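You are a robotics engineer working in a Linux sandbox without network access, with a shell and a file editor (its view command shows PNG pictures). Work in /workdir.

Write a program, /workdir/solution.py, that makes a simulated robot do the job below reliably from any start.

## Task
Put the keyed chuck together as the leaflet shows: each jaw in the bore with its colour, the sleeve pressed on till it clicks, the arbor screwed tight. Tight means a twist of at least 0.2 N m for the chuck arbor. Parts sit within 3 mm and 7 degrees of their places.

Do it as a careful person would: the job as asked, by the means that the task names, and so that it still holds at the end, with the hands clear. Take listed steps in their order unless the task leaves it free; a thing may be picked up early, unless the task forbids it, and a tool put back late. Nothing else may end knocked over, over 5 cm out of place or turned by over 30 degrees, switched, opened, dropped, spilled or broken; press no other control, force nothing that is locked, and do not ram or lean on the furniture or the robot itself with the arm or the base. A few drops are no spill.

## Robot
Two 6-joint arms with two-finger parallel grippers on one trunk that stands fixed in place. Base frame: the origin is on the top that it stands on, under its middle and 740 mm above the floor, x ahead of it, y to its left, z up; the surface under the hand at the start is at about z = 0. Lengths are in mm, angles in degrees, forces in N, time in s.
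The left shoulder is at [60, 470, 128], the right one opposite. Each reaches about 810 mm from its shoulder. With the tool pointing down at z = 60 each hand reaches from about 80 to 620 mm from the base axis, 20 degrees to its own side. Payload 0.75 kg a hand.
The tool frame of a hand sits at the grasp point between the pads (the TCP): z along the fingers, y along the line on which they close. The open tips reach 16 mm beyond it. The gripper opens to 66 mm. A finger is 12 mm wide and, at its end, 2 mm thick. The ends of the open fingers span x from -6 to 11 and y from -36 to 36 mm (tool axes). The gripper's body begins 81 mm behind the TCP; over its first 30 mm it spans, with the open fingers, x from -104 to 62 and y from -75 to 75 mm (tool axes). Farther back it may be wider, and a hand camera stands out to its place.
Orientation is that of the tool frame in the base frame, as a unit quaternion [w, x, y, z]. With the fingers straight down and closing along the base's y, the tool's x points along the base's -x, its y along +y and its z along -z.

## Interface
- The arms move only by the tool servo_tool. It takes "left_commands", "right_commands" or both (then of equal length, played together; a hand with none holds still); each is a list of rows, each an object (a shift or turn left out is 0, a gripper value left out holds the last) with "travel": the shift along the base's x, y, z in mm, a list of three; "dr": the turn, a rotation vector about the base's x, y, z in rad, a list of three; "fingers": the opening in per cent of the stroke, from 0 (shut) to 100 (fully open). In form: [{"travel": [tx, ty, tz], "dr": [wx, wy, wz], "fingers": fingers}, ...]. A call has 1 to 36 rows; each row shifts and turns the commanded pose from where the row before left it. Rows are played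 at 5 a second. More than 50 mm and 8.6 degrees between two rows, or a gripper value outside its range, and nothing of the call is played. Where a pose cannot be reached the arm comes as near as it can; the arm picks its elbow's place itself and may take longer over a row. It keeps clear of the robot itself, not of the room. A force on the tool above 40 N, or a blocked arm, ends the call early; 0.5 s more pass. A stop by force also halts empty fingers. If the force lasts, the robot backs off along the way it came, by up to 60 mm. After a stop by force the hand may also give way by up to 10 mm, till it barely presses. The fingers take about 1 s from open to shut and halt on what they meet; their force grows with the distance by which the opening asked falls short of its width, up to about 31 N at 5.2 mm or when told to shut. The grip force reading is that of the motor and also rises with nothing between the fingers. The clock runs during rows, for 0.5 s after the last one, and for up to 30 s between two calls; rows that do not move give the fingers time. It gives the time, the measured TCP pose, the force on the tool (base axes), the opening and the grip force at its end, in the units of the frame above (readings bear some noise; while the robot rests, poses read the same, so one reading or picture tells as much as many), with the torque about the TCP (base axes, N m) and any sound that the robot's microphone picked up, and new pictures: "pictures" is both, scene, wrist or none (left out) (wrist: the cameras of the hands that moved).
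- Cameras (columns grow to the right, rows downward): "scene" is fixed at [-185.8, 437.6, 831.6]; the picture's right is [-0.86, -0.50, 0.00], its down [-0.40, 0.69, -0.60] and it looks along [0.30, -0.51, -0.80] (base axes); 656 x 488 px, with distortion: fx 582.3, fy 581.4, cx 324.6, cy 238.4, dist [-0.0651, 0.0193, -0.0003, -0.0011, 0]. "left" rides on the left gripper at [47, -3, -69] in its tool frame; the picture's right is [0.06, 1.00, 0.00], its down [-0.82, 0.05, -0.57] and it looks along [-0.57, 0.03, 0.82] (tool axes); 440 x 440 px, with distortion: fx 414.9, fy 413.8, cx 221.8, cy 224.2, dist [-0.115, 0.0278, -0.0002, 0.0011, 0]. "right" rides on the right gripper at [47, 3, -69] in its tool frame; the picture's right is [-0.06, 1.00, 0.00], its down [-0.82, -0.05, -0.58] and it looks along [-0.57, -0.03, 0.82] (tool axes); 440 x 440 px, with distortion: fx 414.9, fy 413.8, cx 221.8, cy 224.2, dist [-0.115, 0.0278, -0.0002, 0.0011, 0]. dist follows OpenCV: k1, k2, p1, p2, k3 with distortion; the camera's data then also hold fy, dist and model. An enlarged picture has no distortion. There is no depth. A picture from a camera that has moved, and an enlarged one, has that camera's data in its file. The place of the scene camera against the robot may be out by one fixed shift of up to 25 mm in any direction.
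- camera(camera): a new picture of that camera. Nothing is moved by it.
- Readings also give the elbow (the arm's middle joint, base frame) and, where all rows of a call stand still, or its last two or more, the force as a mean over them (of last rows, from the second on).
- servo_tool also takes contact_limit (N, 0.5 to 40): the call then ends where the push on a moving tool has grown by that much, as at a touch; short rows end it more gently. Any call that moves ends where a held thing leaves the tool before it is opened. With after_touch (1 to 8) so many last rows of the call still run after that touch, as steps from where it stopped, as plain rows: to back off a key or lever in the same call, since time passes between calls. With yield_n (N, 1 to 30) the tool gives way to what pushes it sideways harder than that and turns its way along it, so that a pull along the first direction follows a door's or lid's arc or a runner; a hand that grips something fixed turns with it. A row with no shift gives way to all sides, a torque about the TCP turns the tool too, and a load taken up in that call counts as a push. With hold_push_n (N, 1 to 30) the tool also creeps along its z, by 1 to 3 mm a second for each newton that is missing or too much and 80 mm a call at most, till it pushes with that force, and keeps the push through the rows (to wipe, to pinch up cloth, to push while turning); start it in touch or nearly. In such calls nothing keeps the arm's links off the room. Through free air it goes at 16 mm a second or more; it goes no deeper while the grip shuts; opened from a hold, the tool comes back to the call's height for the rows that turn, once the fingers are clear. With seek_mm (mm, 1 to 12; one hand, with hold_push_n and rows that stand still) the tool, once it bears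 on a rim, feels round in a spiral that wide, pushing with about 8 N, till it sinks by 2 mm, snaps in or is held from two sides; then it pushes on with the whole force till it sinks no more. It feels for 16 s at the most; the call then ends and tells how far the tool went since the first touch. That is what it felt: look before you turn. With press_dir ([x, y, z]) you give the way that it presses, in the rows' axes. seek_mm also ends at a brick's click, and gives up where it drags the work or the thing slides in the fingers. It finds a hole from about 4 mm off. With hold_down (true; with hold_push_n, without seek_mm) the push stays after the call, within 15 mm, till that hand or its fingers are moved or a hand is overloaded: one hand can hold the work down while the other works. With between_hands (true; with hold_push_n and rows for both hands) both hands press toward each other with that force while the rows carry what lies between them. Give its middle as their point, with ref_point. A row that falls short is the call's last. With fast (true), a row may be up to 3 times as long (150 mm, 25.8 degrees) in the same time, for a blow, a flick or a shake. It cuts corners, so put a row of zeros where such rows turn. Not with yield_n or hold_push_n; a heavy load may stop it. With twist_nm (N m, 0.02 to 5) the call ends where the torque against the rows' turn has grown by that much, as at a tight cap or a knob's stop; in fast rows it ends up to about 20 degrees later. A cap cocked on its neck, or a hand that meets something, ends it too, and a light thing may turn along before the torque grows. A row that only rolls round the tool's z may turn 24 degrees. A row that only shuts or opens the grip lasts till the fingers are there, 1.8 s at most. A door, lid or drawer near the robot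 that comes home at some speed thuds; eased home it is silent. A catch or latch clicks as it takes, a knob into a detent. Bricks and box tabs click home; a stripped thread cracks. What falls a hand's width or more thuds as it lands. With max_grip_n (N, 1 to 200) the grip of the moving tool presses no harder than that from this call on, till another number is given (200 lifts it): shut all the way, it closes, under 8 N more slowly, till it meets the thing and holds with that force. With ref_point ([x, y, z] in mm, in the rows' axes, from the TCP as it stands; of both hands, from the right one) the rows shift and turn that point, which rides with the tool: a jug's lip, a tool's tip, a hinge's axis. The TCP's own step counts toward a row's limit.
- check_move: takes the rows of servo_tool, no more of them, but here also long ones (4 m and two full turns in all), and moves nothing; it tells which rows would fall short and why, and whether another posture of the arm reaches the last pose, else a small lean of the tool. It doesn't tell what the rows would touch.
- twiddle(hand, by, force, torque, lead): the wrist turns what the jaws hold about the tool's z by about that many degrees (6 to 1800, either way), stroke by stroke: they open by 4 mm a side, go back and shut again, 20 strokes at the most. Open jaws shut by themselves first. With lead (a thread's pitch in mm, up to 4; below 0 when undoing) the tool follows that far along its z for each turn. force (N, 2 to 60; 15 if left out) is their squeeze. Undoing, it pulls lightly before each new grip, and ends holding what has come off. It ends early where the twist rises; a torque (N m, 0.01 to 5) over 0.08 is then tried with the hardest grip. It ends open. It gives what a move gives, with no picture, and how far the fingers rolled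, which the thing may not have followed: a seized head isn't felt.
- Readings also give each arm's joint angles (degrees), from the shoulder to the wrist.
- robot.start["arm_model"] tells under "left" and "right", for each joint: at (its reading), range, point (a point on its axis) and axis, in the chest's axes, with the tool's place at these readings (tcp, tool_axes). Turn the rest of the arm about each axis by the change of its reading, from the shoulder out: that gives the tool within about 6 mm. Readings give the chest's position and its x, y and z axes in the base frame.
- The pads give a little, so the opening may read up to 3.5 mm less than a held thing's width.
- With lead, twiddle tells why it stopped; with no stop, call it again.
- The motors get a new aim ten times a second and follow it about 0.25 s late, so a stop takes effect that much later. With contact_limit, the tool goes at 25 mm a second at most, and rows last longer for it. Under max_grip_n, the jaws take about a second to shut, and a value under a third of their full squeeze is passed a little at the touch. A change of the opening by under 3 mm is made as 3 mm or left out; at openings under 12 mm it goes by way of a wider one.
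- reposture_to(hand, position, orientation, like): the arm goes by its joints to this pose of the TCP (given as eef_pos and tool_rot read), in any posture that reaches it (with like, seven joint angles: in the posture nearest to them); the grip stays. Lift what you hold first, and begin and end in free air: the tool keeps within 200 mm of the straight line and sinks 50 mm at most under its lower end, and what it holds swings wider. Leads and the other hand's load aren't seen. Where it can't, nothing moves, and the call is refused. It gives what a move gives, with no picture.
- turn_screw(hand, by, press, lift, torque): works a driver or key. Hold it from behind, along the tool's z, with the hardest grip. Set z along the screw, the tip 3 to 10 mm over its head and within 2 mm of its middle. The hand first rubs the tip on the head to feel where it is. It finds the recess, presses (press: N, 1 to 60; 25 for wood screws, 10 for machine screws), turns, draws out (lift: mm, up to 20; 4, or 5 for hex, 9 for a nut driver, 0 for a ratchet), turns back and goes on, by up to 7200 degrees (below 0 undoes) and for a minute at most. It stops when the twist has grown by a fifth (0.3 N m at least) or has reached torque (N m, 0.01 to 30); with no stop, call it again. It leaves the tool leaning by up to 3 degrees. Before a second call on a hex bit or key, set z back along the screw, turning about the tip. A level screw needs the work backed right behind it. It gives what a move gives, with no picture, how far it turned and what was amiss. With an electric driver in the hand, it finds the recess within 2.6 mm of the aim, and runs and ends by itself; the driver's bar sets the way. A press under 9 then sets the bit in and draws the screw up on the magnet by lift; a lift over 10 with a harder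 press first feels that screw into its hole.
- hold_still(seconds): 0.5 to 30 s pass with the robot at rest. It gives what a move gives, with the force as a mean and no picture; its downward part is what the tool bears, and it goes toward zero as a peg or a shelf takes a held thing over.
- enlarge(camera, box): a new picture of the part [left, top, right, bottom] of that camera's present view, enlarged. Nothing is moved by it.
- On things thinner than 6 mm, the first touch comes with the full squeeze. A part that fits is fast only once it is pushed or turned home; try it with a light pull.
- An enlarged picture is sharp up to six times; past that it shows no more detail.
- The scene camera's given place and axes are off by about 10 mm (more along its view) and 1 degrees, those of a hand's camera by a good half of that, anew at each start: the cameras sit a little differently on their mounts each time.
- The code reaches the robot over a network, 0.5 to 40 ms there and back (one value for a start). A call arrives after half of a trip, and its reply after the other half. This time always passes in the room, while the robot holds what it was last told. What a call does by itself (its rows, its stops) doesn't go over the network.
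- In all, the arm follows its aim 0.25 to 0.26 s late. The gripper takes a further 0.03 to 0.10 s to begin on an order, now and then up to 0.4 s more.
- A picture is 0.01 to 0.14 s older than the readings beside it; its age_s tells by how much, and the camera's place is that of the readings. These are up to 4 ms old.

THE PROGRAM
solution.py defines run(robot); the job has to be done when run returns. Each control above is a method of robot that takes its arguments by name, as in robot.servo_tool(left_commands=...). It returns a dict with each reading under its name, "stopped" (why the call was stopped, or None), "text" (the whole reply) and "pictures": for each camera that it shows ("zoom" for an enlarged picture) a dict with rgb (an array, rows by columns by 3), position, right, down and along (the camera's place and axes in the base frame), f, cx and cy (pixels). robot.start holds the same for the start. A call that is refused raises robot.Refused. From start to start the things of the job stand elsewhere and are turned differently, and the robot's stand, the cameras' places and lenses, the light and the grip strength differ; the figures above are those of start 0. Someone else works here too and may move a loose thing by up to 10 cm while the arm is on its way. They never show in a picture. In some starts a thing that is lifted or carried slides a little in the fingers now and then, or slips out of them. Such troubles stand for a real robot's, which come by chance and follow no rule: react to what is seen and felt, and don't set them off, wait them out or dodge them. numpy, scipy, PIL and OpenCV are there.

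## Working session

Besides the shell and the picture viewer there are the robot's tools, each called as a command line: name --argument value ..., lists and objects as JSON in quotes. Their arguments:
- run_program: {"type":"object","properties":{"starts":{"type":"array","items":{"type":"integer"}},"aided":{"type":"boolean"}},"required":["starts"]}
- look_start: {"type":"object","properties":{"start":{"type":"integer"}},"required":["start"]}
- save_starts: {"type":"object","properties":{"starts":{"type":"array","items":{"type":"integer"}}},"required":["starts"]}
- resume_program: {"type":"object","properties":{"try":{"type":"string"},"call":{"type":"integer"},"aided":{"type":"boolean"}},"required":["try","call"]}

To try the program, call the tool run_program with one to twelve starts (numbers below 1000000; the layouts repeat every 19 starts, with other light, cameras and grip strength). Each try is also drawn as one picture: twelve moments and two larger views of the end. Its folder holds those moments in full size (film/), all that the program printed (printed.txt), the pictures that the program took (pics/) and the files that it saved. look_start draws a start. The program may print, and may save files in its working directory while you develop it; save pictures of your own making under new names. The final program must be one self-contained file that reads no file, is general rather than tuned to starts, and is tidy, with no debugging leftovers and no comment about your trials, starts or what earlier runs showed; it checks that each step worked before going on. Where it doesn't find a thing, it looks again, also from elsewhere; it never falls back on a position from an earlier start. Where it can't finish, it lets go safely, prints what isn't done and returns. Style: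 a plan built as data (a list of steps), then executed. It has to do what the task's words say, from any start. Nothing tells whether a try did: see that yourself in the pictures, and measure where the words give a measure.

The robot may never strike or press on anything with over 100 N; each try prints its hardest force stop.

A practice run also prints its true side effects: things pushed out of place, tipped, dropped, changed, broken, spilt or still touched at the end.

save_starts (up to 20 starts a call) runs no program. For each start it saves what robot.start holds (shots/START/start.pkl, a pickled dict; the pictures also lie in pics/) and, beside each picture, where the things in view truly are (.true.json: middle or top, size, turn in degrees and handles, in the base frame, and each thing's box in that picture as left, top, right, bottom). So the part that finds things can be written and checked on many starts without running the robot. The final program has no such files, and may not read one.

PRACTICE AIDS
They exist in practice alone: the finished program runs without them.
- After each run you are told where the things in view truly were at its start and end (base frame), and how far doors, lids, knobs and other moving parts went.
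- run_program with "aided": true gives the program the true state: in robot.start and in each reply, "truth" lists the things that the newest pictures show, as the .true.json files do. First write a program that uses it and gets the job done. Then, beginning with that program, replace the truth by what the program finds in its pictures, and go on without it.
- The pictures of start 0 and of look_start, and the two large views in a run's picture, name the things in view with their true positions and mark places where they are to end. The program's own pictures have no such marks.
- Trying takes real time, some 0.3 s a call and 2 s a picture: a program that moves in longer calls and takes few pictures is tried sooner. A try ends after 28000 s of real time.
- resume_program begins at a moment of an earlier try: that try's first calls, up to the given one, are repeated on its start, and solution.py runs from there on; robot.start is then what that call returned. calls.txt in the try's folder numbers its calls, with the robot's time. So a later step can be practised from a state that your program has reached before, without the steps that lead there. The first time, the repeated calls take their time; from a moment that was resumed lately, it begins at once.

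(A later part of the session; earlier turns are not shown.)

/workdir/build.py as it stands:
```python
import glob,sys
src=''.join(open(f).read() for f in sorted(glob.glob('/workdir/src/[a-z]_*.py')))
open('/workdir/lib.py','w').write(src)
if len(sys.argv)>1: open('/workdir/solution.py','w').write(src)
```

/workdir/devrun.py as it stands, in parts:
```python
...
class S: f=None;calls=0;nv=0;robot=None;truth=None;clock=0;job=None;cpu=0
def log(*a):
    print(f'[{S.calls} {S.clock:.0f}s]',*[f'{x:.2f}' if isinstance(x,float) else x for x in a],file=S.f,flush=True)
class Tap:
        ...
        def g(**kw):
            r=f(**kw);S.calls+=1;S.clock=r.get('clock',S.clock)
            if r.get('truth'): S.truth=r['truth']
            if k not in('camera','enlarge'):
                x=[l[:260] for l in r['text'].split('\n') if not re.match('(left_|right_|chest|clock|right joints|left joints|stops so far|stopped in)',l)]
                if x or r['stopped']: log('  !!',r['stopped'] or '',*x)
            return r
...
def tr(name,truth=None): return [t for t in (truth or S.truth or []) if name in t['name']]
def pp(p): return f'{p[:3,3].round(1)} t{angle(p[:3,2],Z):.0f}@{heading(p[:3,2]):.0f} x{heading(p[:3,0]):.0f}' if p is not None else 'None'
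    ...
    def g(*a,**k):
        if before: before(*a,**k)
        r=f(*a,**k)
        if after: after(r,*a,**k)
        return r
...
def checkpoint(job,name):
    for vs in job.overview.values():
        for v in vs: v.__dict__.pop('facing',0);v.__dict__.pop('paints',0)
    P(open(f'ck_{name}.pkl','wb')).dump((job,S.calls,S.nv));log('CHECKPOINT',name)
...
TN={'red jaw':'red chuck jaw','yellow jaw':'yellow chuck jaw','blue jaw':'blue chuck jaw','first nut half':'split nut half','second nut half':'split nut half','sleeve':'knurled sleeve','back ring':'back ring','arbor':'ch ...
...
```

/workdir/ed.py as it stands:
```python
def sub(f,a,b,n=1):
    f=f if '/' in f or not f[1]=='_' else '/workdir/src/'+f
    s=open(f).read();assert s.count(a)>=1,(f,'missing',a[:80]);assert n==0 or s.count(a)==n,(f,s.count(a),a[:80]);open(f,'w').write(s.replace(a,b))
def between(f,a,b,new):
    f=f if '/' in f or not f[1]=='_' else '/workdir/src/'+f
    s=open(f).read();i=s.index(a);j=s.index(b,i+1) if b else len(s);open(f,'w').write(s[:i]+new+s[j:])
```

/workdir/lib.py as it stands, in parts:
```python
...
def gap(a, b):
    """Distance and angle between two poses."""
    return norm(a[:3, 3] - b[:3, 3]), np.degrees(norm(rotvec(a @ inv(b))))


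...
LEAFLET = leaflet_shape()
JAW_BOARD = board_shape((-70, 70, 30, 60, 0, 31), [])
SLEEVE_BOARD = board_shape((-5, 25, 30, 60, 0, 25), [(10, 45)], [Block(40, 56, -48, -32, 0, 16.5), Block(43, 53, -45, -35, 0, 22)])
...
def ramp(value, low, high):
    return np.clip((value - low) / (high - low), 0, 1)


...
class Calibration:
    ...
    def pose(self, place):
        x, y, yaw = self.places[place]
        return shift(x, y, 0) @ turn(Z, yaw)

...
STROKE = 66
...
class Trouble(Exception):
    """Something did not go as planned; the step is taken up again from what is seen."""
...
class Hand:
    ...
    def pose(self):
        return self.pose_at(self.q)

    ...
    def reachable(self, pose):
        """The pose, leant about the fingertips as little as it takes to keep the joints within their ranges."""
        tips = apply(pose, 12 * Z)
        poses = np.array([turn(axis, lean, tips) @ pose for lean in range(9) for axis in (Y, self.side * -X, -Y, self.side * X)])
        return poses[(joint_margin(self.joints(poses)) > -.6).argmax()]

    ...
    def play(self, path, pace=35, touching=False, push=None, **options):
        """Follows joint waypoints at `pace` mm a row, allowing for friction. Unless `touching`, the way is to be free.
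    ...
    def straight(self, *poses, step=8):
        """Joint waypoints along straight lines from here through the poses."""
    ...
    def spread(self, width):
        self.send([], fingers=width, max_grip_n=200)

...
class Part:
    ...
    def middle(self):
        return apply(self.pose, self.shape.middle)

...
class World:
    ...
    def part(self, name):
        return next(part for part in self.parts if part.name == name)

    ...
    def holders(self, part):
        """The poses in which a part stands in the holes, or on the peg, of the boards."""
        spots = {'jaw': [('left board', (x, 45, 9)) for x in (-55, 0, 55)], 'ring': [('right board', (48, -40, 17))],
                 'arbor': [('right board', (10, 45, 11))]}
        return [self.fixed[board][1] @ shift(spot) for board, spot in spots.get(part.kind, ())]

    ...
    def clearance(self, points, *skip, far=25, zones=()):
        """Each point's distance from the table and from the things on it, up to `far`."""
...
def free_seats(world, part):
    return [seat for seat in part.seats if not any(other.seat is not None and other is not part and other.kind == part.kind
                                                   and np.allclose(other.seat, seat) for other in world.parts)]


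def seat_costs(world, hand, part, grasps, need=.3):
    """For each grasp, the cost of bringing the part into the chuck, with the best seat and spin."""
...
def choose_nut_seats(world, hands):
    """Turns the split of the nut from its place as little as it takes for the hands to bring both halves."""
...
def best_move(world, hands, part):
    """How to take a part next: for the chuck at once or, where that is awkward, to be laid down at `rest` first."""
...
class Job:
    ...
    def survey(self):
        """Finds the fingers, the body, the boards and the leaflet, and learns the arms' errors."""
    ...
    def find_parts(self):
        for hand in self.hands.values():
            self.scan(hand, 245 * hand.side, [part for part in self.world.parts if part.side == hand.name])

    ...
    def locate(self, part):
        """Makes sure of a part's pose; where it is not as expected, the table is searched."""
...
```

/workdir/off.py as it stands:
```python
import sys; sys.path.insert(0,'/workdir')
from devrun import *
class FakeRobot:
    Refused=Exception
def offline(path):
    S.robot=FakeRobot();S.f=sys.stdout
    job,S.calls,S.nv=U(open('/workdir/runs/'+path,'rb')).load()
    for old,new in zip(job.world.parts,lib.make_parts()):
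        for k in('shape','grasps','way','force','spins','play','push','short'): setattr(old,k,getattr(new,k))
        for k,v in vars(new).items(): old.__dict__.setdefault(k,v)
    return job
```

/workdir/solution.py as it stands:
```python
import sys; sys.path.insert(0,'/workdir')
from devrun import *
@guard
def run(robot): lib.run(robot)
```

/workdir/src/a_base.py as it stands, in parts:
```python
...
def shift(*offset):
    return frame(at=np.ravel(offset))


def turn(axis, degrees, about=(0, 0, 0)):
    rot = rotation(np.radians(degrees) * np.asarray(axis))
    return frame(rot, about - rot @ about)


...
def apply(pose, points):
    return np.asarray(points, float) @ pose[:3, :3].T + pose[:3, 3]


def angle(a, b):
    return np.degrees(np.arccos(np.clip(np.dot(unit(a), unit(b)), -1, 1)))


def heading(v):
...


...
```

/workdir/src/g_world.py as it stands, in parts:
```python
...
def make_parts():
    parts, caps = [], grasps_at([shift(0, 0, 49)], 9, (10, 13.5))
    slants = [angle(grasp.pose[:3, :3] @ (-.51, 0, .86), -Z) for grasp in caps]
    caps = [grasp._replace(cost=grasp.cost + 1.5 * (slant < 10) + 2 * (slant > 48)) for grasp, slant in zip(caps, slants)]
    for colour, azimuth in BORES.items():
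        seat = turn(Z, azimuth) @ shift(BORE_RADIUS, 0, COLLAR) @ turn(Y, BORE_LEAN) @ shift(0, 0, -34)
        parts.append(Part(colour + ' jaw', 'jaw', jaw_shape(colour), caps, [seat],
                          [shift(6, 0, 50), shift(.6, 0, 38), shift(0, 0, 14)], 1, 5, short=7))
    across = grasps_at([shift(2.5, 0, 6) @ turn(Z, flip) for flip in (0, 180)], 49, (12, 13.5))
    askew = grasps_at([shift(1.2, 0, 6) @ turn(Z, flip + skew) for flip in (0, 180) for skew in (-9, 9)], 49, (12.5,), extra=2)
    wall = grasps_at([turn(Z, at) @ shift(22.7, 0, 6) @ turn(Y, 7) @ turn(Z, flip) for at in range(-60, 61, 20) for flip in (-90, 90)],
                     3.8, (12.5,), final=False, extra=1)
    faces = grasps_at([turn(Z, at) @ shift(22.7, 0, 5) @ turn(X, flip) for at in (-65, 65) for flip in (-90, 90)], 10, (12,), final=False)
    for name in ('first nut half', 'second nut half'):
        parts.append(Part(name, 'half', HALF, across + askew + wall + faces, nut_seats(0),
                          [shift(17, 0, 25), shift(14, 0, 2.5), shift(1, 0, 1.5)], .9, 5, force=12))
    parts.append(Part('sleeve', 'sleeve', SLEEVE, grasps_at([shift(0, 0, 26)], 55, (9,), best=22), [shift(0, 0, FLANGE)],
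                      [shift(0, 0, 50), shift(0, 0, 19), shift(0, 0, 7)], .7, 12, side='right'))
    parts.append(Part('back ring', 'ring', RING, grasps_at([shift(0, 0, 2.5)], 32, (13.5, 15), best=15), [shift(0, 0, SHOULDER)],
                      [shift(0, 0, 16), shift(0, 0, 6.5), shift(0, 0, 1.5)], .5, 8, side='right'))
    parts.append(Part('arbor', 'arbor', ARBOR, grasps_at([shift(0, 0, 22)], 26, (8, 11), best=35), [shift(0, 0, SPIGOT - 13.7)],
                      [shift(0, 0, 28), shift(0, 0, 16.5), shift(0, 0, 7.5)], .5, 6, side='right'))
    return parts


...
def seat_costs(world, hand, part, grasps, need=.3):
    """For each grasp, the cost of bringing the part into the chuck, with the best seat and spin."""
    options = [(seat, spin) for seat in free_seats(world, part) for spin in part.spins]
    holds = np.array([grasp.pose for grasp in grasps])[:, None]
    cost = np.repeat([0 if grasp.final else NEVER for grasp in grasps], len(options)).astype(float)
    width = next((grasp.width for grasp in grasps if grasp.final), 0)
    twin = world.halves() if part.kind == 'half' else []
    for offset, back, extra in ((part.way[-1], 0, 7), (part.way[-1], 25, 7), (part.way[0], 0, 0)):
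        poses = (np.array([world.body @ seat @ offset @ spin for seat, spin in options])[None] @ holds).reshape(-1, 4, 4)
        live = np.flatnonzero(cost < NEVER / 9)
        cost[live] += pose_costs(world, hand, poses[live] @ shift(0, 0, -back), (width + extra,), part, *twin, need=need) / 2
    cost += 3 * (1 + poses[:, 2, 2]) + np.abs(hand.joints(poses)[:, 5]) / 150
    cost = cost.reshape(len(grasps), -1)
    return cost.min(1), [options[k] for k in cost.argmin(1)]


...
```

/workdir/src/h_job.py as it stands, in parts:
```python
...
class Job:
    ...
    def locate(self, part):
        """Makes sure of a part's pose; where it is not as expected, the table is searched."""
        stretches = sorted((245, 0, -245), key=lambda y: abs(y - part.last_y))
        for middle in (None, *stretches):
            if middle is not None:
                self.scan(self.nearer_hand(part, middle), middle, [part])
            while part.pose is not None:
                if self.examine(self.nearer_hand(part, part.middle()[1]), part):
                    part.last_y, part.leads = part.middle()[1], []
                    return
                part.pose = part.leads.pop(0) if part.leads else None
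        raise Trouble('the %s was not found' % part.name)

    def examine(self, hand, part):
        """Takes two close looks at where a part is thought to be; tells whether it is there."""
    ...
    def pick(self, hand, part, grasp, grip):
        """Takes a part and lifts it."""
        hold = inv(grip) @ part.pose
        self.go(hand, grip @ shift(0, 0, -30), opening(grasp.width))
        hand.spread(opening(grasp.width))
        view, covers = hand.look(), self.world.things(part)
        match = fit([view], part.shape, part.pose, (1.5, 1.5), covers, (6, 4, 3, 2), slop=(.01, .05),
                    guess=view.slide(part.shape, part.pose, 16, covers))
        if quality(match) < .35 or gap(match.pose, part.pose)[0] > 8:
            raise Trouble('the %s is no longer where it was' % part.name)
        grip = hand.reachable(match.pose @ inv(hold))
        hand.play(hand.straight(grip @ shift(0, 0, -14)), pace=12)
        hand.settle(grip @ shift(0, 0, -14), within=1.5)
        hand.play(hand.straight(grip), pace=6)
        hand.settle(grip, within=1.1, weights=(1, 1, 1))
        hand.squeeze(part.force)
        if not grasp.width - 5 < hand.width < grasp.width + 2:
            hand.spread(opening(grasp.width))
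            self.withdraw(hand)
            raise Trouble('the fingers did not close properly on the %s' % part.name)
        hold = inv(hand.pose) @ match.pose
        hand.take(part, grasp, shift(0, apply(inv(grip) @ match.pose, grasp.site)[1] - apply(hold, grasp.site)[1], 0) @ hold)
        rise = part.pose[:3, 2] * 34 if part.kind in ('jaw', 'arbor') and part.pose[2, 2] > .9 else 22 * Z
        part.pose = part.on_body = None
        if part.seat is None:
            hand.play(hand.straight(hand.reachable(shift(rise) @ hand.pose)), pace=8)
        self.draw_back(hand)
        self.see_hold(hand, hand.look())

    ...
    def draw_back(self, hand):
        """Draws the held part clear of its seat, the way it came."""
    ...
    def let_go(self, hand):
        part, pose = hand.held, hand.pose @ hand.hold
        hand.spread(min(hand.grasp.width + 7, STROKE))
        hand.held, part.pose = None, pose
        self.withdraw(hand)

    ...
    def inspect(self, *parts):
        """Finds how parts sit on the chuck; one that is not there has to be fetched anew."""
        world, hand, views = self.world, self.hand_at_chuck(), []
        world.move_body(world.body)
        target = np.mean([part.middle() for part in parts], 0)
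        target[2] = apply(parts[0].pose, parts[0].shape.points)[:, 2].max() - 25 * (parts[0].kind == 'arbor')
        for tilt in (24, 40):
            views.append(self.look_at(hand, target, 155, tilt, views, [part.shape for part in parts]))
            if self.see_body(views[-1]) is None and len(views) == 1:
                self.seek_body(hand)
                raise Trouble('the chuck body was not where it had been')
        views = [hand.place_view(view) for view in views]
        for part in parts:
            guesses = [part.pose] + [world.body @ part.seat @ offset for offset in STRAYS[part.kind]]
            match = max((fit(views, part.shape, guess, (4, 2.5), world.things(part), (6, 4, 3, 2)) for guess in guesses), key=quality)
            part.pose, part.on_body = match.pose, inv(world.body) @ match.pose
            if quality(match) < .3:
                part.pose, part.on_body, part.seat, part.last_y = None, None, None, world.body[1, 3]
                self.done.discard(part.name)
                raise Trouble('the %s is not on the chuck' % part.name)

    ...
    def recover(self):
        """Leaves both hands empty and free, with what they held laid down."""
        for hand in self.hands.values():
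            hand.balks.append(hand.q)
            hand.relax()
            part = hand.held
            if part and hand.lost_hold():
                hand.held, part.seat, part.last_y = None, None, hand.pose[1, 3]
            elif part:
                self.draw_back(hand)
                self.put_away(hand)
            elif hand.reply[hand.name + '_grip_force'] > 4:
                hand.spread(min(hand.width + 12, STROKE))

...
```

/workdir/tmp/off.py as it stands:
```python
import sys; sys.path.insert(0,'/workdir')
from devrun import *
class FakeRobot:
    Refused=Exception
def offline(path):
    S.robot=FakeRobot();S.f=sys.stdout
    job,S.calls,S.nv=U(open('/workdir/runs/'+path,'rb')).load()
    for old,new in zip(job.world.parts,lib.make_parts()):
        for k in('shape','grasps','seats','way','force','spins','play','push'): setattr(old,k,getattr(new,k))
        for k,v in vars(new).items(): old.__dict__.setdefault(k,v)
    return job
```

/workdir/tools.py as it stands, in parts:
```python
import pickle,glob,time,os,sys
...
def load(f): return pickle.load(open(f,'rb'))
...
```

```bash
cd /workdir && python - <<'E'
from ed import *
sub('h_job.py','''        part.pose = part.on_body = None
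        if part.seat is None:
            hand.play(hand.straight(hand.reachable(shift(rise) @ hand.pose)), pace=8)
        self.draw_back(hand)
''','''        fitted, part.pose, part.on_body = part.on_body is not None, None, None
        if fitted:
            self.draw_back(hand)
        else:
            part.seat = None
            hand.play(hand.straight(hand.reachable(shift(rise) @ hand.pose)), pace=8)
''')
sub('h_job.py','''        raise Trouble('the %s was not found' % part.name)

    def examine''','''        part.on_body = part.seat = free_seats(self.world, part)[0] if part.seat is None else part.seat
        raise Trouble('the %s was not found on the table' % part.name)

    def examine''')
sub('h_job.py',"part.pose, part.on_body, part.seat, part.last_y = None, None, None, world.body[1, 3]","part.pose, part.on_body, part.last_y = None, None, world.body[1, 3]")
sub('h_job.py',"hand.held, part.seat, part.last_y = None, None, hand.pose[1, 3]","hand.held, part.on_body, part.last_y = None, part.seat, hand.pose[1, 3]")
E
python build.py
cat > plan19.py <<'E'
from off import *
import json
def make(n):
    st=load(f'/workdir/shots/{n}/start.pkl');T=[]
    for f in sorted(glob.glob(f'/workdir/shots/{n}/pics/*.true.json')): 
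        for t in json.load(open(f))['things']:
            if t['centre'] not in [u['centre'] for u in T]: T.append(t)
    R=FakeRobot();R.start=st;job=lib.Job(R);w=job.world
    def P(name): t=tr(name,T)[0];return shift(*t['centre'][:2],0)@turn(Z,t['yaw'])
    w.body=P('chuck body');w.fixed['left board']=JAW_BOARD,P('jaw board');w.fixed['right board']=SLEEVE_BOARD,P('sleeve board');w.fixed['leaflet']=LEAFLET,P('leaflet')
    for p in w.parts:
        ts=tr(TN[p.name],T)
        if not ts: print('missing',p.name);continue
        t=ts[-1 if 'second' in p.name else 0]
        c=[shift(t['centre'])@turn(Z,t['yaw'])@turn(Z,a)@turn(X,t['tilt'])@turn(Z,-a)@shift(-p.shape.middle) for a in range(0,360,15)]
        p.pose=None;p.pose=max(c,key=lambda q:-abs(w.clearance(apply(q,p.shape.points),p).min())-.01*gap(q,c[0])[1])
    return job,T
if __name__=='__main__':
  for n in map(int,sys.argv[2:]) if sys.argv[2:] else range(19):
    job,T=make(n);w=job.world;out=[f'{n} b{w.body[0,3]:.0f}/{heading(w.body[:3,0]):.0f}']
    for p in w.parts:
        if p.kind in sys.argv[1] and p.pose is not None:
            if p.name[:5]=='first': choose_nut_seats(w,job.hands);out.append(f'nut{heading(p.seats[0][:3,0]):.0f}')
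            t=time.time()
            try:
                m=best_move(w,job.hands.values(),p);c,[(seat,spin)]=seat_costs(w,m.hand,p,[m.grasp]);g=w.body@seat@spin@m.grasp.pose
                out.append(f"{p.name[:3]} {m.cost:.0f}{m.hand.name[0]} p{heading(-m.grasp.pose[[2,0],2]):.0f}"+(f" l{angle(g[:3,2],-Z):.0f}" if m.rest is None else f' REST{m.rest[1,3]:.0f}'))
            except Trouble as e: out.append(p.name[:3]+' NONE');seat=free_seats(w,p)[0]
        else: seat=free_seats(w,p)[0]
        p.seat=p.on_body=seat;p.pose=w.body@seat
    print(' | '.join(out),flush=True)
E
python - <<'E'
from plan19 import *
j,T=make(1);print([h[:3,3] for h in j.world.holders(j.world.parts[0])],tr('leaflet',T),j.world.holders(j.world.part('back ring'))[0][:3,3])
E
time python plan19.py jaw
```

```text
[array([204.84, 335.36,   9.  ]), array([213.45, 281.04,   9.  ]), array([222.05, 226.72,   9.  ])] [{'name': 'chuck leaflet', 'centre': [412.0, 15.0, 133.0], 'size': [420.0, 193.0, 265.0], 'yaw': -88.0, 'tilt': 0, 'foot_top_z': [0.0, 265.0], 'box': [-3, -1, 448, 449]}] [  89.85 -253.27   17.  ]
0 b135/128 | red 7l p45 l32 | yel 1l p15 l29 | blu 7l p30 l42
1 b128/64 | red 13l p-45 l32 | yel NONE | blu 1l p7 l21
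2 b194/153 | red 5l p30 l17 | yel 1l p-0 l14 | blu 4l p15 l5
3 b129/116 | red 7l p45 l32 | yel 3l p15 l28 | blu 6l p23 l35
4 b160/68 | red 6l p45 l32 | yel 9l p30 l18 | blu 1l p-0 l14
5 b179/-169 | red 5l p-15 l5 | yel 1l p7 l6 | blu 5l p38 l24
missing back ring
6 b132/-102 | red 1l p15 l29 | yel 9l p45 l56 | blu 8l p45 l32
7 b130/117 | red 7l p45 l32 | yel 2l p15 l28 | blu 6l p23 l35
8 b147/-147 | red 4l p15 l28 | yel 1l p-7 l21 | blu 6l p45 l32
9 b172/-62 | red 1l p-0 l14 | yel 6l p45 l32 | blu 7l p30 l18
10 b188/165 | red 7l p45 l32 | yel 1l p-0 l14 | blu 7l p30 l18
11 b181/-39 | red 1l p7 l6 | yel 5l p30 l17 | blu 4l p7 l21
12 b188/-9 | red 1l p-7 l21 | yel 5l p30 l17 | blu 1l p-0 l14
13 b163/-157 | red 7l p-15 l7 | yel 1l p-7 l21 | blu 6l p45 l32
14 b186/79 | red 5l p38 l24 | yel 5l p-15 l5 | blu 1l p7 l6
15 b132/-94 | red 1l p15 l29 | yel 16r p-45 l32 | blu 12l p-45 l32
16 b146/-85 | red 1l p-0 l14 | yel 8l p30 l18 | blu 7l p45 l32Traceback (most recent call last):
  File "/workdir/plan19.py", line 20, in <module>
    job,T=make(n);w=job.world;out=[f'{n} b{w.body[0,3]:.0f}/{heading(w.body[:3,0]):.0f}']
          ~~~~^^^
  File "/workdir/plan19.py", line 10, in make
    w.body=P('chuck body');w.fixed['left board']=JAW_BOARD,P('jaw board');w.fixed['right board']=SLEEVE_BOARD,P('sleeve board');w.fixed['leaflet']=LEAFLET,P('leaflet')
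                                                           ~^^^^^^^^^^^^^
  File "/workdir/plan19.py", line 9, in P
    def P(name): t=tr(name,T)[0];return shift(*t['centre'][:2],0)@turn(Z,t['yaw'])
                   ~~~~~~~~~~^^^
IndexError: list index out of range

real	1m55.901s
user	3m42.424s
sys	0m0.314s
```

```bash
cd /workdir && python - <<'E'
from ed import *
sub('g_world.py',"[shift(6, 0, 50), shift(.6, 0, 38), shift(0, 0, 14)], 1, 5, short=7))","[shift(6, 0, 50), shift(.6, 0, 38), shift(0, 0, 17)], 1, 5, short=4))")
sub('g_world.py',"((part.way[-1], 0, 7), (part.way[-1], 25, 7), (part.way[0], 0, 0))","((part.way[-1], 0, 4), (part.way[-1], 25, 4), (part.way[0], 0, 0))")
sub('h_job.py',"hand.spread(min(hand.grasp.width + 7, STROKE))","hand.spread(min(hand.grasp.width + (4.5 if part.kind == 'jaw' else 7), STROKE))")
sub('g_world.py',"grasp.cost + 1.5 * (slant < 10) + 2 * (slant > 48)","grasp.cost + 3 * ramp(slant, 22, 4) + 2 * (slant > 48)")
sub('plan19.py',"def P(name): t=tr(name,T)[0];","def P(name): t=(tr(name,T) or [dict(centre=[125,230*(-1)**('sl' in name)],yaw=-90)])[0];")
E
python build.py; export OMP_NUM_THREADS=1 OPENBLAS_NUM_THREADS=1; (python plan19.py jaw 0 1 2 3 4 5 6 7 8 9 > tmp/p1.txt &  python plan19.py jaw 10 11 12 13 14 15 16 17 18 > tmp/p2.txt; wait); cat tmp/p1.txt tmp/p2.txt
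```

```text
0 b135/128 | red 7l p53 l39 | yel 2l p7 l21 | blu 7l p-15 l22
1 b128/64 | red 9l p53 l39 | yel 9l p38 l40 | blu 1l p7 l21
2 b194/153 | red 6l p-30 l17 | yel 1l p-0 l14 | blu 4l p-15 l10
3 b129/116 | red 7l p53 l39 | yel 3l p-15 l28 | blu 5l p-15 l28
4 b160/68 | red 7l p53 l39 | yel 7l p-30 l21 | blu 1l p-0 l14
5 b179/-169 | red 4l p-15 l7 | yel 1l p7 l6 | blu 6l p38 l24
missing back ring
6 b132/-102 | red 2l p7 l21 | yel 8l p45 l54 | blu 7l p53 l39
7 b130/117 | red 7l p53 l39 | yel 3l p-15 l28 | blu 5l p-15 l28
8 b147/-147 | red 5l p15 l28 | yel 1l p-7 l21 | blu 6l p45 l32
9 b172/-62 | red 1l p-0 l14 | yel 7l p45 l32 | blu 7l p-15 l10
10 b188/165 | red 7l p-30 l18 | yel 1l p-0 l14 | blu 7l p38 l25
11 b181/-39 | red 1l p7 l6 | yel 6l p30 l17 | blu 3l p-15 l7
12 b188/-9 | red 1l p-7 l21 | yel 6l p-30 l17 | blu 1l p-0 l14
13 b163/-157 | red 6l p-15 l20 | yel 1l p-7 l21 | blu 7l p45 l32
14 b186/79 | red 6l p38 l24 | yel 4l p-15 l7 | blu 1l p7 l6
15 b132/-94 | red 2l p7 l21 | yel 8l p45 l54 | blu 8l p53 l39
16 b146/-85 | red 1l p-0 l14 | yel 8l p38 l25 | blu 7l p53 l39
17 b139/-43 | red 2l p-15 l29 | yel 8l p53 l39 | blu 10l p38 l40
18 b142/-114 | red 1l p7 l21 | yel 6l p-15 l22 | blu 7l p53 l39
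```

```bash
cd /workdir && export OMP_NUM_THREADS=1 OPENBLAS_NUM_THREADS=1; time (python plan19.py half,sleeve,ring,arbor 0 1 2 3 4 5 6 7 8 9 > tmp/p1.txt &  python plan19.py half,sleeve,ring,arbor 10 11 12 13 14 15 16 17 18 > tmp/p2.txt; wait); cat tmp/p1.txt tmp/p2.txt
```

```text
0 b135/128 | nut30 | fir 4l p30 l30 | sec 17l p4 REST380 | sle 2r p38 l38 | bac 4r p30 l30 | arb 17r p90 REST-310
1 b128/64 | nut0 | fir NONE | sec 22l p1 REST231 | sle 2r p30 l30 | bac 4r p30 l30 | arb 19r p98 REST-334
2 b194/153 | nut0 | fir 19l p1 REST209 | sec 18l p4 REST174 | sle 1r p15 l15 | bac 3r p15 l15 | arb NONE
3 b129/116 | nut45 | fir 6l p38 l38 | sec 18l p30 REST391 | sle 2r p30 l30 | bac 4r p30 l30 | arb 21r p-98 REST-264
4 b160/68 | nut0 | fir 6l p-30 l30 | sec 22l p-3 REST186 | sle 1r p23 l23 | bac 4r p30 l30 | arb 18r p-105 REST-227
5 b179/-169 | nut0 | fir 4l p-15 l15 | sec 3l p15 l15 | sle 1r p23 l23 | bac 3r p23 l23 | arb 2r p23 l23
missing back ring
6 b132/-102 | nut-15 | fir 10l p-38 l38 | sec 5l p38 l38 | sle 4r p53 l53 | arb NONE
7 b130/117 | nut30 | fir 7l p38 l38 | sec NONE | sle 2r p30 l30 | bac 5r p30 l30 | arb NONE
8 b147/-147 | nut0 | fir 9l p15 l15 | sec 20l p4 REST306 | sle 2r p30 l30 | bac 4r p30 l30 | arb NONE
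9 b172/-62 | nut30 | fir 26l p-82 REST384 | sec 4l p23 l23 | sle 1r p23 l23 | bac 3r p23 l23 | arb 6r p45 l45
10 b188/165 | nut0 | fir 5l p7 l8 | sec 31l p-135 REST314 | sle 1r p15 l15 | bac 3r p15 l15 | arb 15r p90 REST-217
11 b181/-39 | nut0 | fir NONE | sec NONE | sle 2r p38 l38 | bac 4r p23 l23 | arb 4r p53 l53
12 b188/-9 | nut0 | fir 5l p30 l30 | sec 4l p-23 l23 | sle 1r p23 l23 | bac 3r p15 l15 | arb 8r p60 l60
13 b163/-157 | nut0 | fir 8l p-15 l15 | sec 9l p37 l38 | sle 1r p23 l23 | bac 4r p30 l30 | arb 16r p82 REST-247
14 b186/79 | nut0 | fir 4l p-30 l30 | sec NONE | sle 1r p30 l30 | bac 3r p15 l15 | arb 4r p53 l53
15 b132/-94 | nut-30 | fir 24l p-47 REST376 | sec 36l p9 REST393 | sle 1r p30 l30 | bac 4r p30 l30 | arb NONE
16 b146/-85 | nut-15 | fir 9l p-22 l23 | sec 4l p30 l30 | sle 2r p30 l30 | bac 4r p30 l30 | arb NONE
17 b139/-43 | nut30 | fir NONE | sec NONE | sle 1r p23 l23 | bac 4r p23 l23 | arb 21r p98 REST-271
18 b142/-114 | nut0 | fir 6l p30 l30 | sec NONE | sle 2r p30 l30 | bac 4r p30 l30 | arb 2r p30 l30
real	1m42.380s
user	3m11.981s
sys	0m0.458s
```

```bash
cd /workdir && ls runs | tail -30; ls runs/043_start1/ck*; python - <<'E'
from plan19 import *
for n in range(6):
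    cks=sorted(glob.glob(f'runs/043_start{n}/ck_[0-9]*.pkl'),key=lambda f:int(f.split('_')[-1][:-4]))
    job=offline(cks[2][5:]);_,T=make(n)
    for p in job.world.parts[3:]:
        if p.kind in('half','arbor') and p.pose is not None:
            t=min(tr(TN[p.name],T),key=lambda t:norm(t['centre']-p.middle()));print(n,p.name,p.middle().round(),pp(p.pose),t['centre'],t['yaw'],t['tilt'],t['foot_top_z'])
E
```

```text
020_start12
021_start12
022_start12
023_start12
024_start12
025_start12
026_start12
027_start12
028_start12
029_start12
030_start12
031_start12
032_start12
033_start12
034_start12
035_start12
036_start12
037_start12
038_start12
039_start12
040_start12
041_start0
041_start12
042_start0
043_start0
043_start1
043_start2
043_start3
043_start4
043_start5
runs/043_start1/ck_0.pkl
runs/043_start1/ck_103.pkl
runs/043_start1/ck_109.pkl
runs/043_start1/ck_115.pkl
runs/043_start1/ck_132.pkl
runs/043_start1/ck_181.pkl
runs/043_start1/ck_229.pkl
runs/043_start1/ck_269.pkl
runs/043_start1/ck_45.pkl
runs/043_start1/ck_71.pkl
0 first nut half [224. 326.  10.] [231.1 315.2   6.2] t18@54 x131 [223.0, 325.0, 11.0] 131.0 19 [-2.0, 25.0]
0 second nut half [ 55. 169.  16.] [ 44.8 163.8   8.7] t15@160 x23 [52.0, 167.0, 14.0] 13.0 0 [9.0, 19.0]
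0 arbor [ 187. -289.   16.] [ 179.2 -259.    25.9] t108@-76 x-82 [184.0, -288.0, 16.0] -89.0 108 [-8.0, 39.0]
1 first nut half [174. 226.  12.] [175.4 238.5   7.3] t3@180 x-96 [172.0, 225.0, 14.0] -96.0 0 [9.0, 19.0]
1 second nut half [ 82. 244.  13.] [ 86.3 255.4   6.7] t10@113 x-109 [80.0, 243.0, 12.0] -108.0 17 [0.0, 24.0]
1 arbor [ 123. -314.   12.] [  91.1 -305.3   12.8] t91@-15 x59 [126.0, -314.0, 13.0] -12.0 90 [0.0, 25.0]
2 first nut half [148. 163.  14.] [151.6 151.2   8.4] t1@-63 x107 [138.0, 164.0, 14.0] 107.0 0 [9.0, 19.0]
2 second nut half [ 68. 304.  12.] [ 66.3 292.    7.2] t1@-54 x83 [60.0, 306.0, 14.0] 83.0 0 [9.0, 19.0]
2 arbor [  15. -211.   12.] [  31.8 -239.7   12.3] t90@121 x42 [2.0, -210.0, 13.0] 121.0 90 [0.0, 25.0]
3 first nut half [ 99. 196.  13.] [ 88.1 202.4   8.2] t1@153 x-30 [99.0, 194.0, 14.0] -30.0 0 [9.0, 19.0]
3 second nut half [ 38. 267.  14.] [ 27.  271.7   8.8] t3@46 x-26 [38.0, 264.0, 14.0] -25.0 0 [9.0, 19.0]
3 arbor [  66. -324.   12.] [  42.  -302.1   18.4] t101@-42 x-56 [74.0, -325.0, 12.0] -131.0 101 [-7.0, 30.0]
4 first nut half [162. 215.  13.] [174.2 215.5   8.2] t2@3 x-177 [164.0, 212.0, 14.0] -177.0 0 [9.0, 19.0]
4 second nut half [104. 149.  14.] [108.3 160.8   8.5] t2@66 x-112 [106.0, 147.0, 14.0] -112.0 0 [9.0, 19.0]
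4 arbor [  55. -310.   14.] [  48.  -341.8   12.9] t88@77 x-35 [55.0, -311.0, 14.0] -103.0 87 [-1.0, 28.0]
5 first nut half [169. 137.  11.] [164.3 127.7   2.6] t21@-79 x66 [173.0, 138.0, 13.0] 66.0 21 [0.0, 26.0]
5 second nut half [ 96. 213.  13.] [102.3 223.3   7.8] t2@-19 x-123 [100.0, 214.0, 14.0] -124.0 0 [9.0, 19.0]
```

```bash
cd /workdir && cat > solution.py <<'E'
import sys; sys.path.insert(0,'/workdir')
from devrun import *
@guard
def run(robot):
    job=lib.Job(robot);job.survey();job.find_parts()
    for p in job.world.parts[3:]:
        if p.kind in('half','arbor'):
            try: job.locate(p)
            except lib.Trouble: pass
    checkpoint(job,'seen')
    for p in job.world.parts:
        ts=tr(TN[p.name],S.truth0)
        log('SEEN',p.name,pp(p.pose),p.pose is not None and p.middle().round(),[(t['centre'],t['yaw'],t['tilt']) for t in ts])
E
```

```text
(no output)
```

run_program --starts '[1,2,6,7,8,11,14]' --aided true

```text
start 1: the program ran to its end; ended at 210 s after 85 calls; force stops 0; side effects: none; picture: runs/044_start1/film.png
truly, at the start (base frame, mm): chuck body on its stand middle [128.0, 9.0, 50.0], turned 64.0 degrees; red chuck jaw middle [205.0, 335.0, 36.0], turned -81.0 degrees; yellow chuck jaw middle [214.0, 281.0, 36.0], turned -81.0 degrees; blue chuck jaw middle [222.0, 226.0, 36.0], turned -81.0 degrees; split nut half middle [80.0, 243.0, 12.0], turned -108.0 degrees; split nut half middle [172.0, 225.0, 14.0], turned -96.0 degrees; back ring middle [89.0, -253.0, 20.0], turned -78.0 degrees; knurled sleeve middle [157.0, -119.0, 28.0], turned -142.0 degrees; chuck arbor middle [126.0, -314.0, 13.0], turned -12.0 degrees; chuck leaflet middle [412.0, 15.0, 133.0], turned -88.0 degrees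; sleeve board middle [119.0, -198.0, 13.0], turned -78.0 degrees; jaw board middle [169.0, 274.0, 16.0], turned -81.0 degrees
truly, at the end (base frame, mm): chuck body on its stand middle [128.0, 9.0, 50.0], turned 64.0 degrees; red chuck jaw middle [205.0, 335.0, 36.0], turned -81.0 degrees; yellow chuck jaw middle [214.0, 281.0, 36.0], turned -81.0 degrees; blue chuck jaw middle [222.0, 226.0, 36.0], turned -81.0 degrees; split nut half middle [80.0, 243.0, 12.0], turned -108.0 degrees; split nut half middle [172.0, 225.0, 14.0], turned -96.0 degrees; back ring middle [89.0, -253.0, 20.0], turned -78.0 degrees; knurled sleeve middle [157.0, -119.0, 28.0], turned -142.0 degrees; chuck arbor middle [126.0, -314.0, 13.0], turned -12.0 degrees; sleeve board middle [119.0, -198.0, 13.0], turned -78.0 degrees; jaw board middle [169.0, 274.0, 16.0], turned -81.0 degrees; chuck leaflet middle [412.0, 15.0, 133.0], turned -88.0 degrees

start 2: the program ran to its end; ended at 217 s after 86 calls; force stops 0; side effects: none; picture: runs/044_start2/film.png
truly, at the start (base frame, mm): chuck body on its stand middle [194.0, 22.0, 50.0], turned 153.0 degrees; red chuck jaw middle [186.0, 313.0, 36.0], turned -74.0 degrees; yellow chuck jaw middle [202.0, 260.0, 36.0], turned -74.0 degrees; blue chuck jaw middle [217.0, 207.0, 36.0], turned -74.0 degrees; split nut half middle [60.0, 306.0, 14.0], turned 83.0 degrees; split nut half middle [138.0, 164.0, 14.0], turned 107.0 degrees; back ring middle [137.0, -263.0, 20.0], turned -81.0 degrees; knurled sleeve middle [179.0, -155.0, 28.0], turned 9.0 degrees; chuck arbor middle [2.0, -210.0, 13.0], turned 121.0 degrees; chuck leaflet middle [406.0, -45.0, 133.0], turned -86.0 degrees; sleeve board middle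 [170.0, -209.0, 13.0], turned -81.0 degrees; jaw board middle [159.0, 248.0, 16.0], turned -74.0 degrees
truly, at the end (base frame, mm): chuck body on its stand middle [194.0, 22.0, 50.0], turned 153.0 degrees; blue chuck jaw middle [217.0, 207.0, 36.0], turned -74.0 degrees; split nut half middle [60.0, 306.0, 14.0], turned 83.0 degrees; split nut half middle [138.0, 164.0, 14.0], turned 107.0 degrees; knurled sleeve middle [179.0, -155.0, 28.0], turned 9.0 degrees; chuck arbor middle [2.0, -210.0, 13.0], turned 121.0 degrees; sleeve board middle [170.0, -209.0, 13.0], turned -81.0 degrees; jaw board middle [159.0, 248.0, 16.0], turned -74.0 degrees; chuck leaflet middle [406.0, -45.0, 133.0], turned -86.0 degrees

start 6: the program ran to its end; ended at 219 s after 85 calls; force stops 0; side effects: none; picture: runs/044_start6/film.png
truly, at the start (base frame, mm): chuck body on its stand middle [132.0, 1.0, 50.0], turned -102.0 degrees; red chuck jaw middle [191.0, 301.0, 36.0], turned -81.0 degrees; yellow chuck jaw middle [199.0, 247.0, 36.0], turned -81.0 degrees; blue chuck jaw middle [208.0, 192.0, 36.0], turned -81.0 degrees; split nut half middle [136.0, 134.0, 12.0], turned 169.0 degrees; split nut half middle [140.0, 333.0, 14.0], turned -74.0 degrees; knurled sleeve middle [44.0, -151.0, 26.0], turned -137.0 degrees; chuck arbor middle [44.0, -303.0, 14.0], turned -123.0 degrees; chuck leaflet middle [409.0, -48.0, 133.0], turned -84.0 degrees; sleeve board middle [136.0, -218.0, 13.0], turned -104.0 degrees; jaw board middle [155.0, 240.0, 16.0], turned -81.0 degrees
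truly, at the end (base frame, mm): chuck body on its stand middle [132.0, 1.0, 50.0], turned -102.0 degrees; red chuck jaw middle [191.0, 301.0, 36.0], turned -81.0 degrees; yellow chuck jaw middle [199.0, 247.0, 36.0], turned -81.0 degrees; blue chuck jaw middle [208.0, 192.0, 36.0], turned -81.0 degrees; split nut half middle [136.0, 134.0, 12.0], turned 169.0 degrees; split nut half middle [140.0, 333.0, 14.0], turned -74.0 degrees; back ring middle [86.0, -255.0, 20.0], turned -104.0 degrees; knurled sleeve middle [44.0, -151.0, 26.0], turned -137.0 degrees; chuck arbor middle [44.0, -303.0, 14.0], turned -123.0 degrees; sleeve board middle [136.0, -218.0, 13.0], turned -104.0 degrees; jaw board middle [155.0, 240.0, 16.0], turned -81.0 degrees; chuck leaflet middle [409.0, -48.0, 133.0], turned -84.0 degrees

start 7: the program ran to its end; ended at 215 s after 85 calls; force stops 0; side effects: none; picture: runs/044_start7/film.png
truly, at the start (base frame, mm): chuck body on its stand middle [130.0, 24.0, 50.0], turned 117.0 degrees; red chuck jaw middle [137.0, 316.0, 36.0], turned -62.0 degrees; yellow chuck jaw middle [163.0, 267.0, 36.0], turned -62.0 degrees; blue chuck jaw middle [188.0, 218.0, 36.0], turned -62.0 degrees; split nut half middle [131.0, 149.0, 13.0], turned -5.0 degrees; split nut half middle [83.0, 190.0, 14.0], turned 117.0 degrees; back ring middle [95.0, -231.0, 20.0], turned -81.0 degrees; knurled sleeve middle [160.0, -126.0, 28.0], turned 6.0 degrees; chuck arbor middle [10.0, -201.0, 12.0], turned 176.0 degrees; chuck leaflet middle [403.0, 36.0, 133.0], turned -97.0 degrees; sleeve board middle [127.0, -177.0, 13.0], turned -81.0 degrees; jaw board middle [123.0, 246.0, 16.0], turned -62.0 degrees
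truly, at the end (base frame, mm): chuck body on its stand middle [130.0, 24.0, 50.0], turned 117.0 degrees; red chuck jaw middle [137.0, 316.0, 36.0], turned -62.0 degrees; yellow chuck jaw middle [163.0, 267.0, 36.0], turned -62.0 degrees; blue chuck jaw middle [188.0, 218.0, 36.0], turned -62.0 degrees; split nut half middle [131.0, 149.0, 13.0], turned -5.0 degrees; split nut half middle [83.0, 190.0, 14.0], turned 117.0 degrees; back ring middle [95.0, -231.0, 20.0], turned -81.0 degrees; knurled sleeve middle [160.0, -126.0, 28.0], turned 6.0 degrees; chuck arbor middle [10.0, -201.0, 12.0], turned 176.0 degrees; sleeve board middle [127.0, -177.0, 13.0], turned -81.0 degrees; jaw board middle [123.0, 246.0, 16.0], turned -62.0 degrees; chuck leaflet middle [403.0, 36.0, 133.0], turned -97.0 degrees

start 8: the program ran to its end; ended at 216 s after 85 calls; force stops 0; side effects: none; picture: runs/044_start8/film.png
truly, at the start (base frame, mm): chuck body on its stand middle [147.0, 44.0, 50.0], turned -147.0 degrees; red chuck jaw middle [211.0, 294.0, 36.0], turned -92.0 degrees; yellow chuck jaw middle [210.0, 239.0, 36.0], turned -92.0 degrees; blue chuck jaw middle [208.0, 184.0, 36.0], turned -92.0 degrees; split nut half middle [77.0, 292.0, 14.0], turned 22.0 degrees; split nut half middle [159.0, 288.0, 14.0], turned -108.0 degrees; back ring middle [100.0, -249.0, 20.0], turned -94.0 degrees; knurled sleeve middle [178.0, -148.0, 28.0], turned 154.0 degrees; chuck arbor middle [42.0, -318.0, 13.0], turned 30.0 degrees; chuck leaflet middle [408.0, -48.0, 133.0], turned -82.0 degrees; jaw board middle [165.0, 240.0, 16.0], turned -92.0 degrees; sleeve board middle [143.0, -203.0, 13.0], turned -94.0 degrees
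truly, at the end (base frame, mm): chuck body on its stand middle [147.0, 44.0, 50.0], turned -147.0 degrees; red chuck jaw middle [211.0, 294.0, 36.0], turned -92.0 degrees; yellow chuck jaw middle [210.0, 239.0, 36.0], turned -92.0 degrees; blue chuck jaw middle [208.0, 184.0, 36.0], turned -92.0 degrees; split nut half middle [77.0, 292.0, 14.0], turned 22.0 degrees; split nut half middle [159.0, 288.0, 14.0], turned -108.0 degrees; back ring middle [100.0, -249.0, 20.0], turned -94.0 degrees; knurled sleeve middle [178.0, -148.0, 28.0], turned 154.0 degrees; chuck arbor middle [42.0, -318.0, 13.0], turned 30.0 degrees; sleeve board middle [143.0, -203.0, 13.0], turned -94.0 degrees; jaw board middle [165.0, 240.0, 16.0], turned -92.0 degrees; chuck leaflet middle [408.0, -48.0, 133.0], turned -82.0 degrees

start 11: the program ran to its end; ended at 223 s after 86 calls; force stops 0; side effects: none; picture: runs/044_start11/film.png
truly, at the start (base frame, mm): chuck body on its stand middle [181.0, 42.0, 50.0], turned -39.0 degrees; red chuck jaw middle [186.0, 296.0, 36.0], turned -95.0 degrees; yellow chuck jaw middle [180.0, 241.0, 36.0], turned -95.0 degrees; blue chuck jaw middle [175.0, 186.0, 36.0], turned -95.0 degrees; split nut half middle [128.0, 337.0, 13.0], turned 18.0 degrees; split nut half middle [45.0, 246.0, 13.0], turned 108.0 degrees; back ring middle [54.0, -237.0, 20.0], turned -110.0 degrees; knurled sleeve middle [51.0, -151.0, 28.0], turned -54.0 degrees; chuck arbor middle [120.0, -249.0, 22.0], turned 88.0 degrees; chuck leaflet middle [399.0, 2.0, 133.0], turned -84.0 degrees; jaw board middle [136.0, 245.0, 16.0], turned -95.0 degrees; sleeve board middle [108.0, -205.0, 13.0], turned -110.0 degrees
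truly, at the end (base frame, mm): chuck body on its stand middle [181.0, 42.0, 50.0], turned -39.0 degrees; red chuck jaw middle [186.0, 296.0, 36.0], turned -95.0 degrees; yellow chuck jaw middle [180.0, 241.0, 36.0], turned -95.0 degrees; blue chuck jaw middle [175.0, 186.0, 36.0], turned -95.0 degrees; split nut half middle [128.0, 337.0, 13.0], turned 18.0 degrees; split nut half middle [45.0, 246.0, 13.0], turned 108.0 degrees; back ring middle [54.0, -237.0, 20.0], turned -110.0 degrees; knurled sleeve middle [51.0, -151.0, 28.0], turned -54.0 degrees; chuck arbor middle [120.0, -249.0, 22.0], turned 88.0 degrees; sleeve board middle [108.0, -205.0, 13.0], turned -110.0 degrees; jaw board middle [136.0, 245.0, 16.0], turned -95.0 degrees; chuck leaflet middle [399.0, 2.0, 133.0], turned -84.0 degrees

start 14: the program ran to its end; ended at 222 s after 87 calls; force stops 0; side effects: none; picture: runs/044_start14/film.png
truly, at the start (base frame, mm): chuck body on its stand middle [186.0, 7.0, 50.0], turned 79.0 degrees; red chuck jaw middle [211.0, 252.0, 36.0], turned -110.0 degrees; yellow chuck jaw middle [192.0, 200.0, 36.0], turned -110.0 degrees; blue chuck jaw middle [173.0, 149.0, 36.0], turned -110.0 degrees; split nut half middle [216.0, 297.0, 12.0], turned 83.0 degrees; split nut half middle [80.0, 296.0, 13.0], turned -109.0 degrees; back ring middle [119.0, -232.0, 20.0], turned -93.0 degrees; knurled sleeve middle [68.0, -165.0, 28.0], turned 10.0 degrees; chuck arbor middle [171.0, -270.0, 22.0], turned 105.0 degrees; chuck leaflet middle [398.0, 72.0, 133.0], turned -93.0 degrees; sleeve board middle [161.0, -186.0, 13.0], turned -93.0 degrees; jaw board middle [150.0, 216.0, 16.0], turned -110.0 degrees
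truly, at the end (base frame, mm): chuck body on its stand middle [186.0, 7.0, 50.0], turned 79.0 degrees; red chuck jaw middle [211.0, 252.0, 36.0], turned -110.0 degrees; yellow chuck jaw middle [192.0, 200.0, 36.0], turned -110.0 degrees; blue chuck jaw middle [173.0, 149.0, 36.0], turned -110.0 degrees; split nut half middle [216.0, 297.0, 12.0], turned 83.0 degrees; split nut half middle [80.0, 296.0, 13.0], turned -109.0 degrees; back ring middle [119.0, -232.0, 20.0], turned -93.0 degrees; knurled sleeve middle [68.0, -165.0, 28.0], turned 10.0 degrees; chuck arbor middle [171.0, -270.0, 22.0], turned 105.0 degrees; sleeve board middle [161.0, -186.0, 13.0], turned -93.0 degrees; jaw board middle [150.0, 216.0, 16.0], turned -110.0 degrees; chuck leaflet middle [398.0, 72.0, 133.0], turned -93.0 degrees
```

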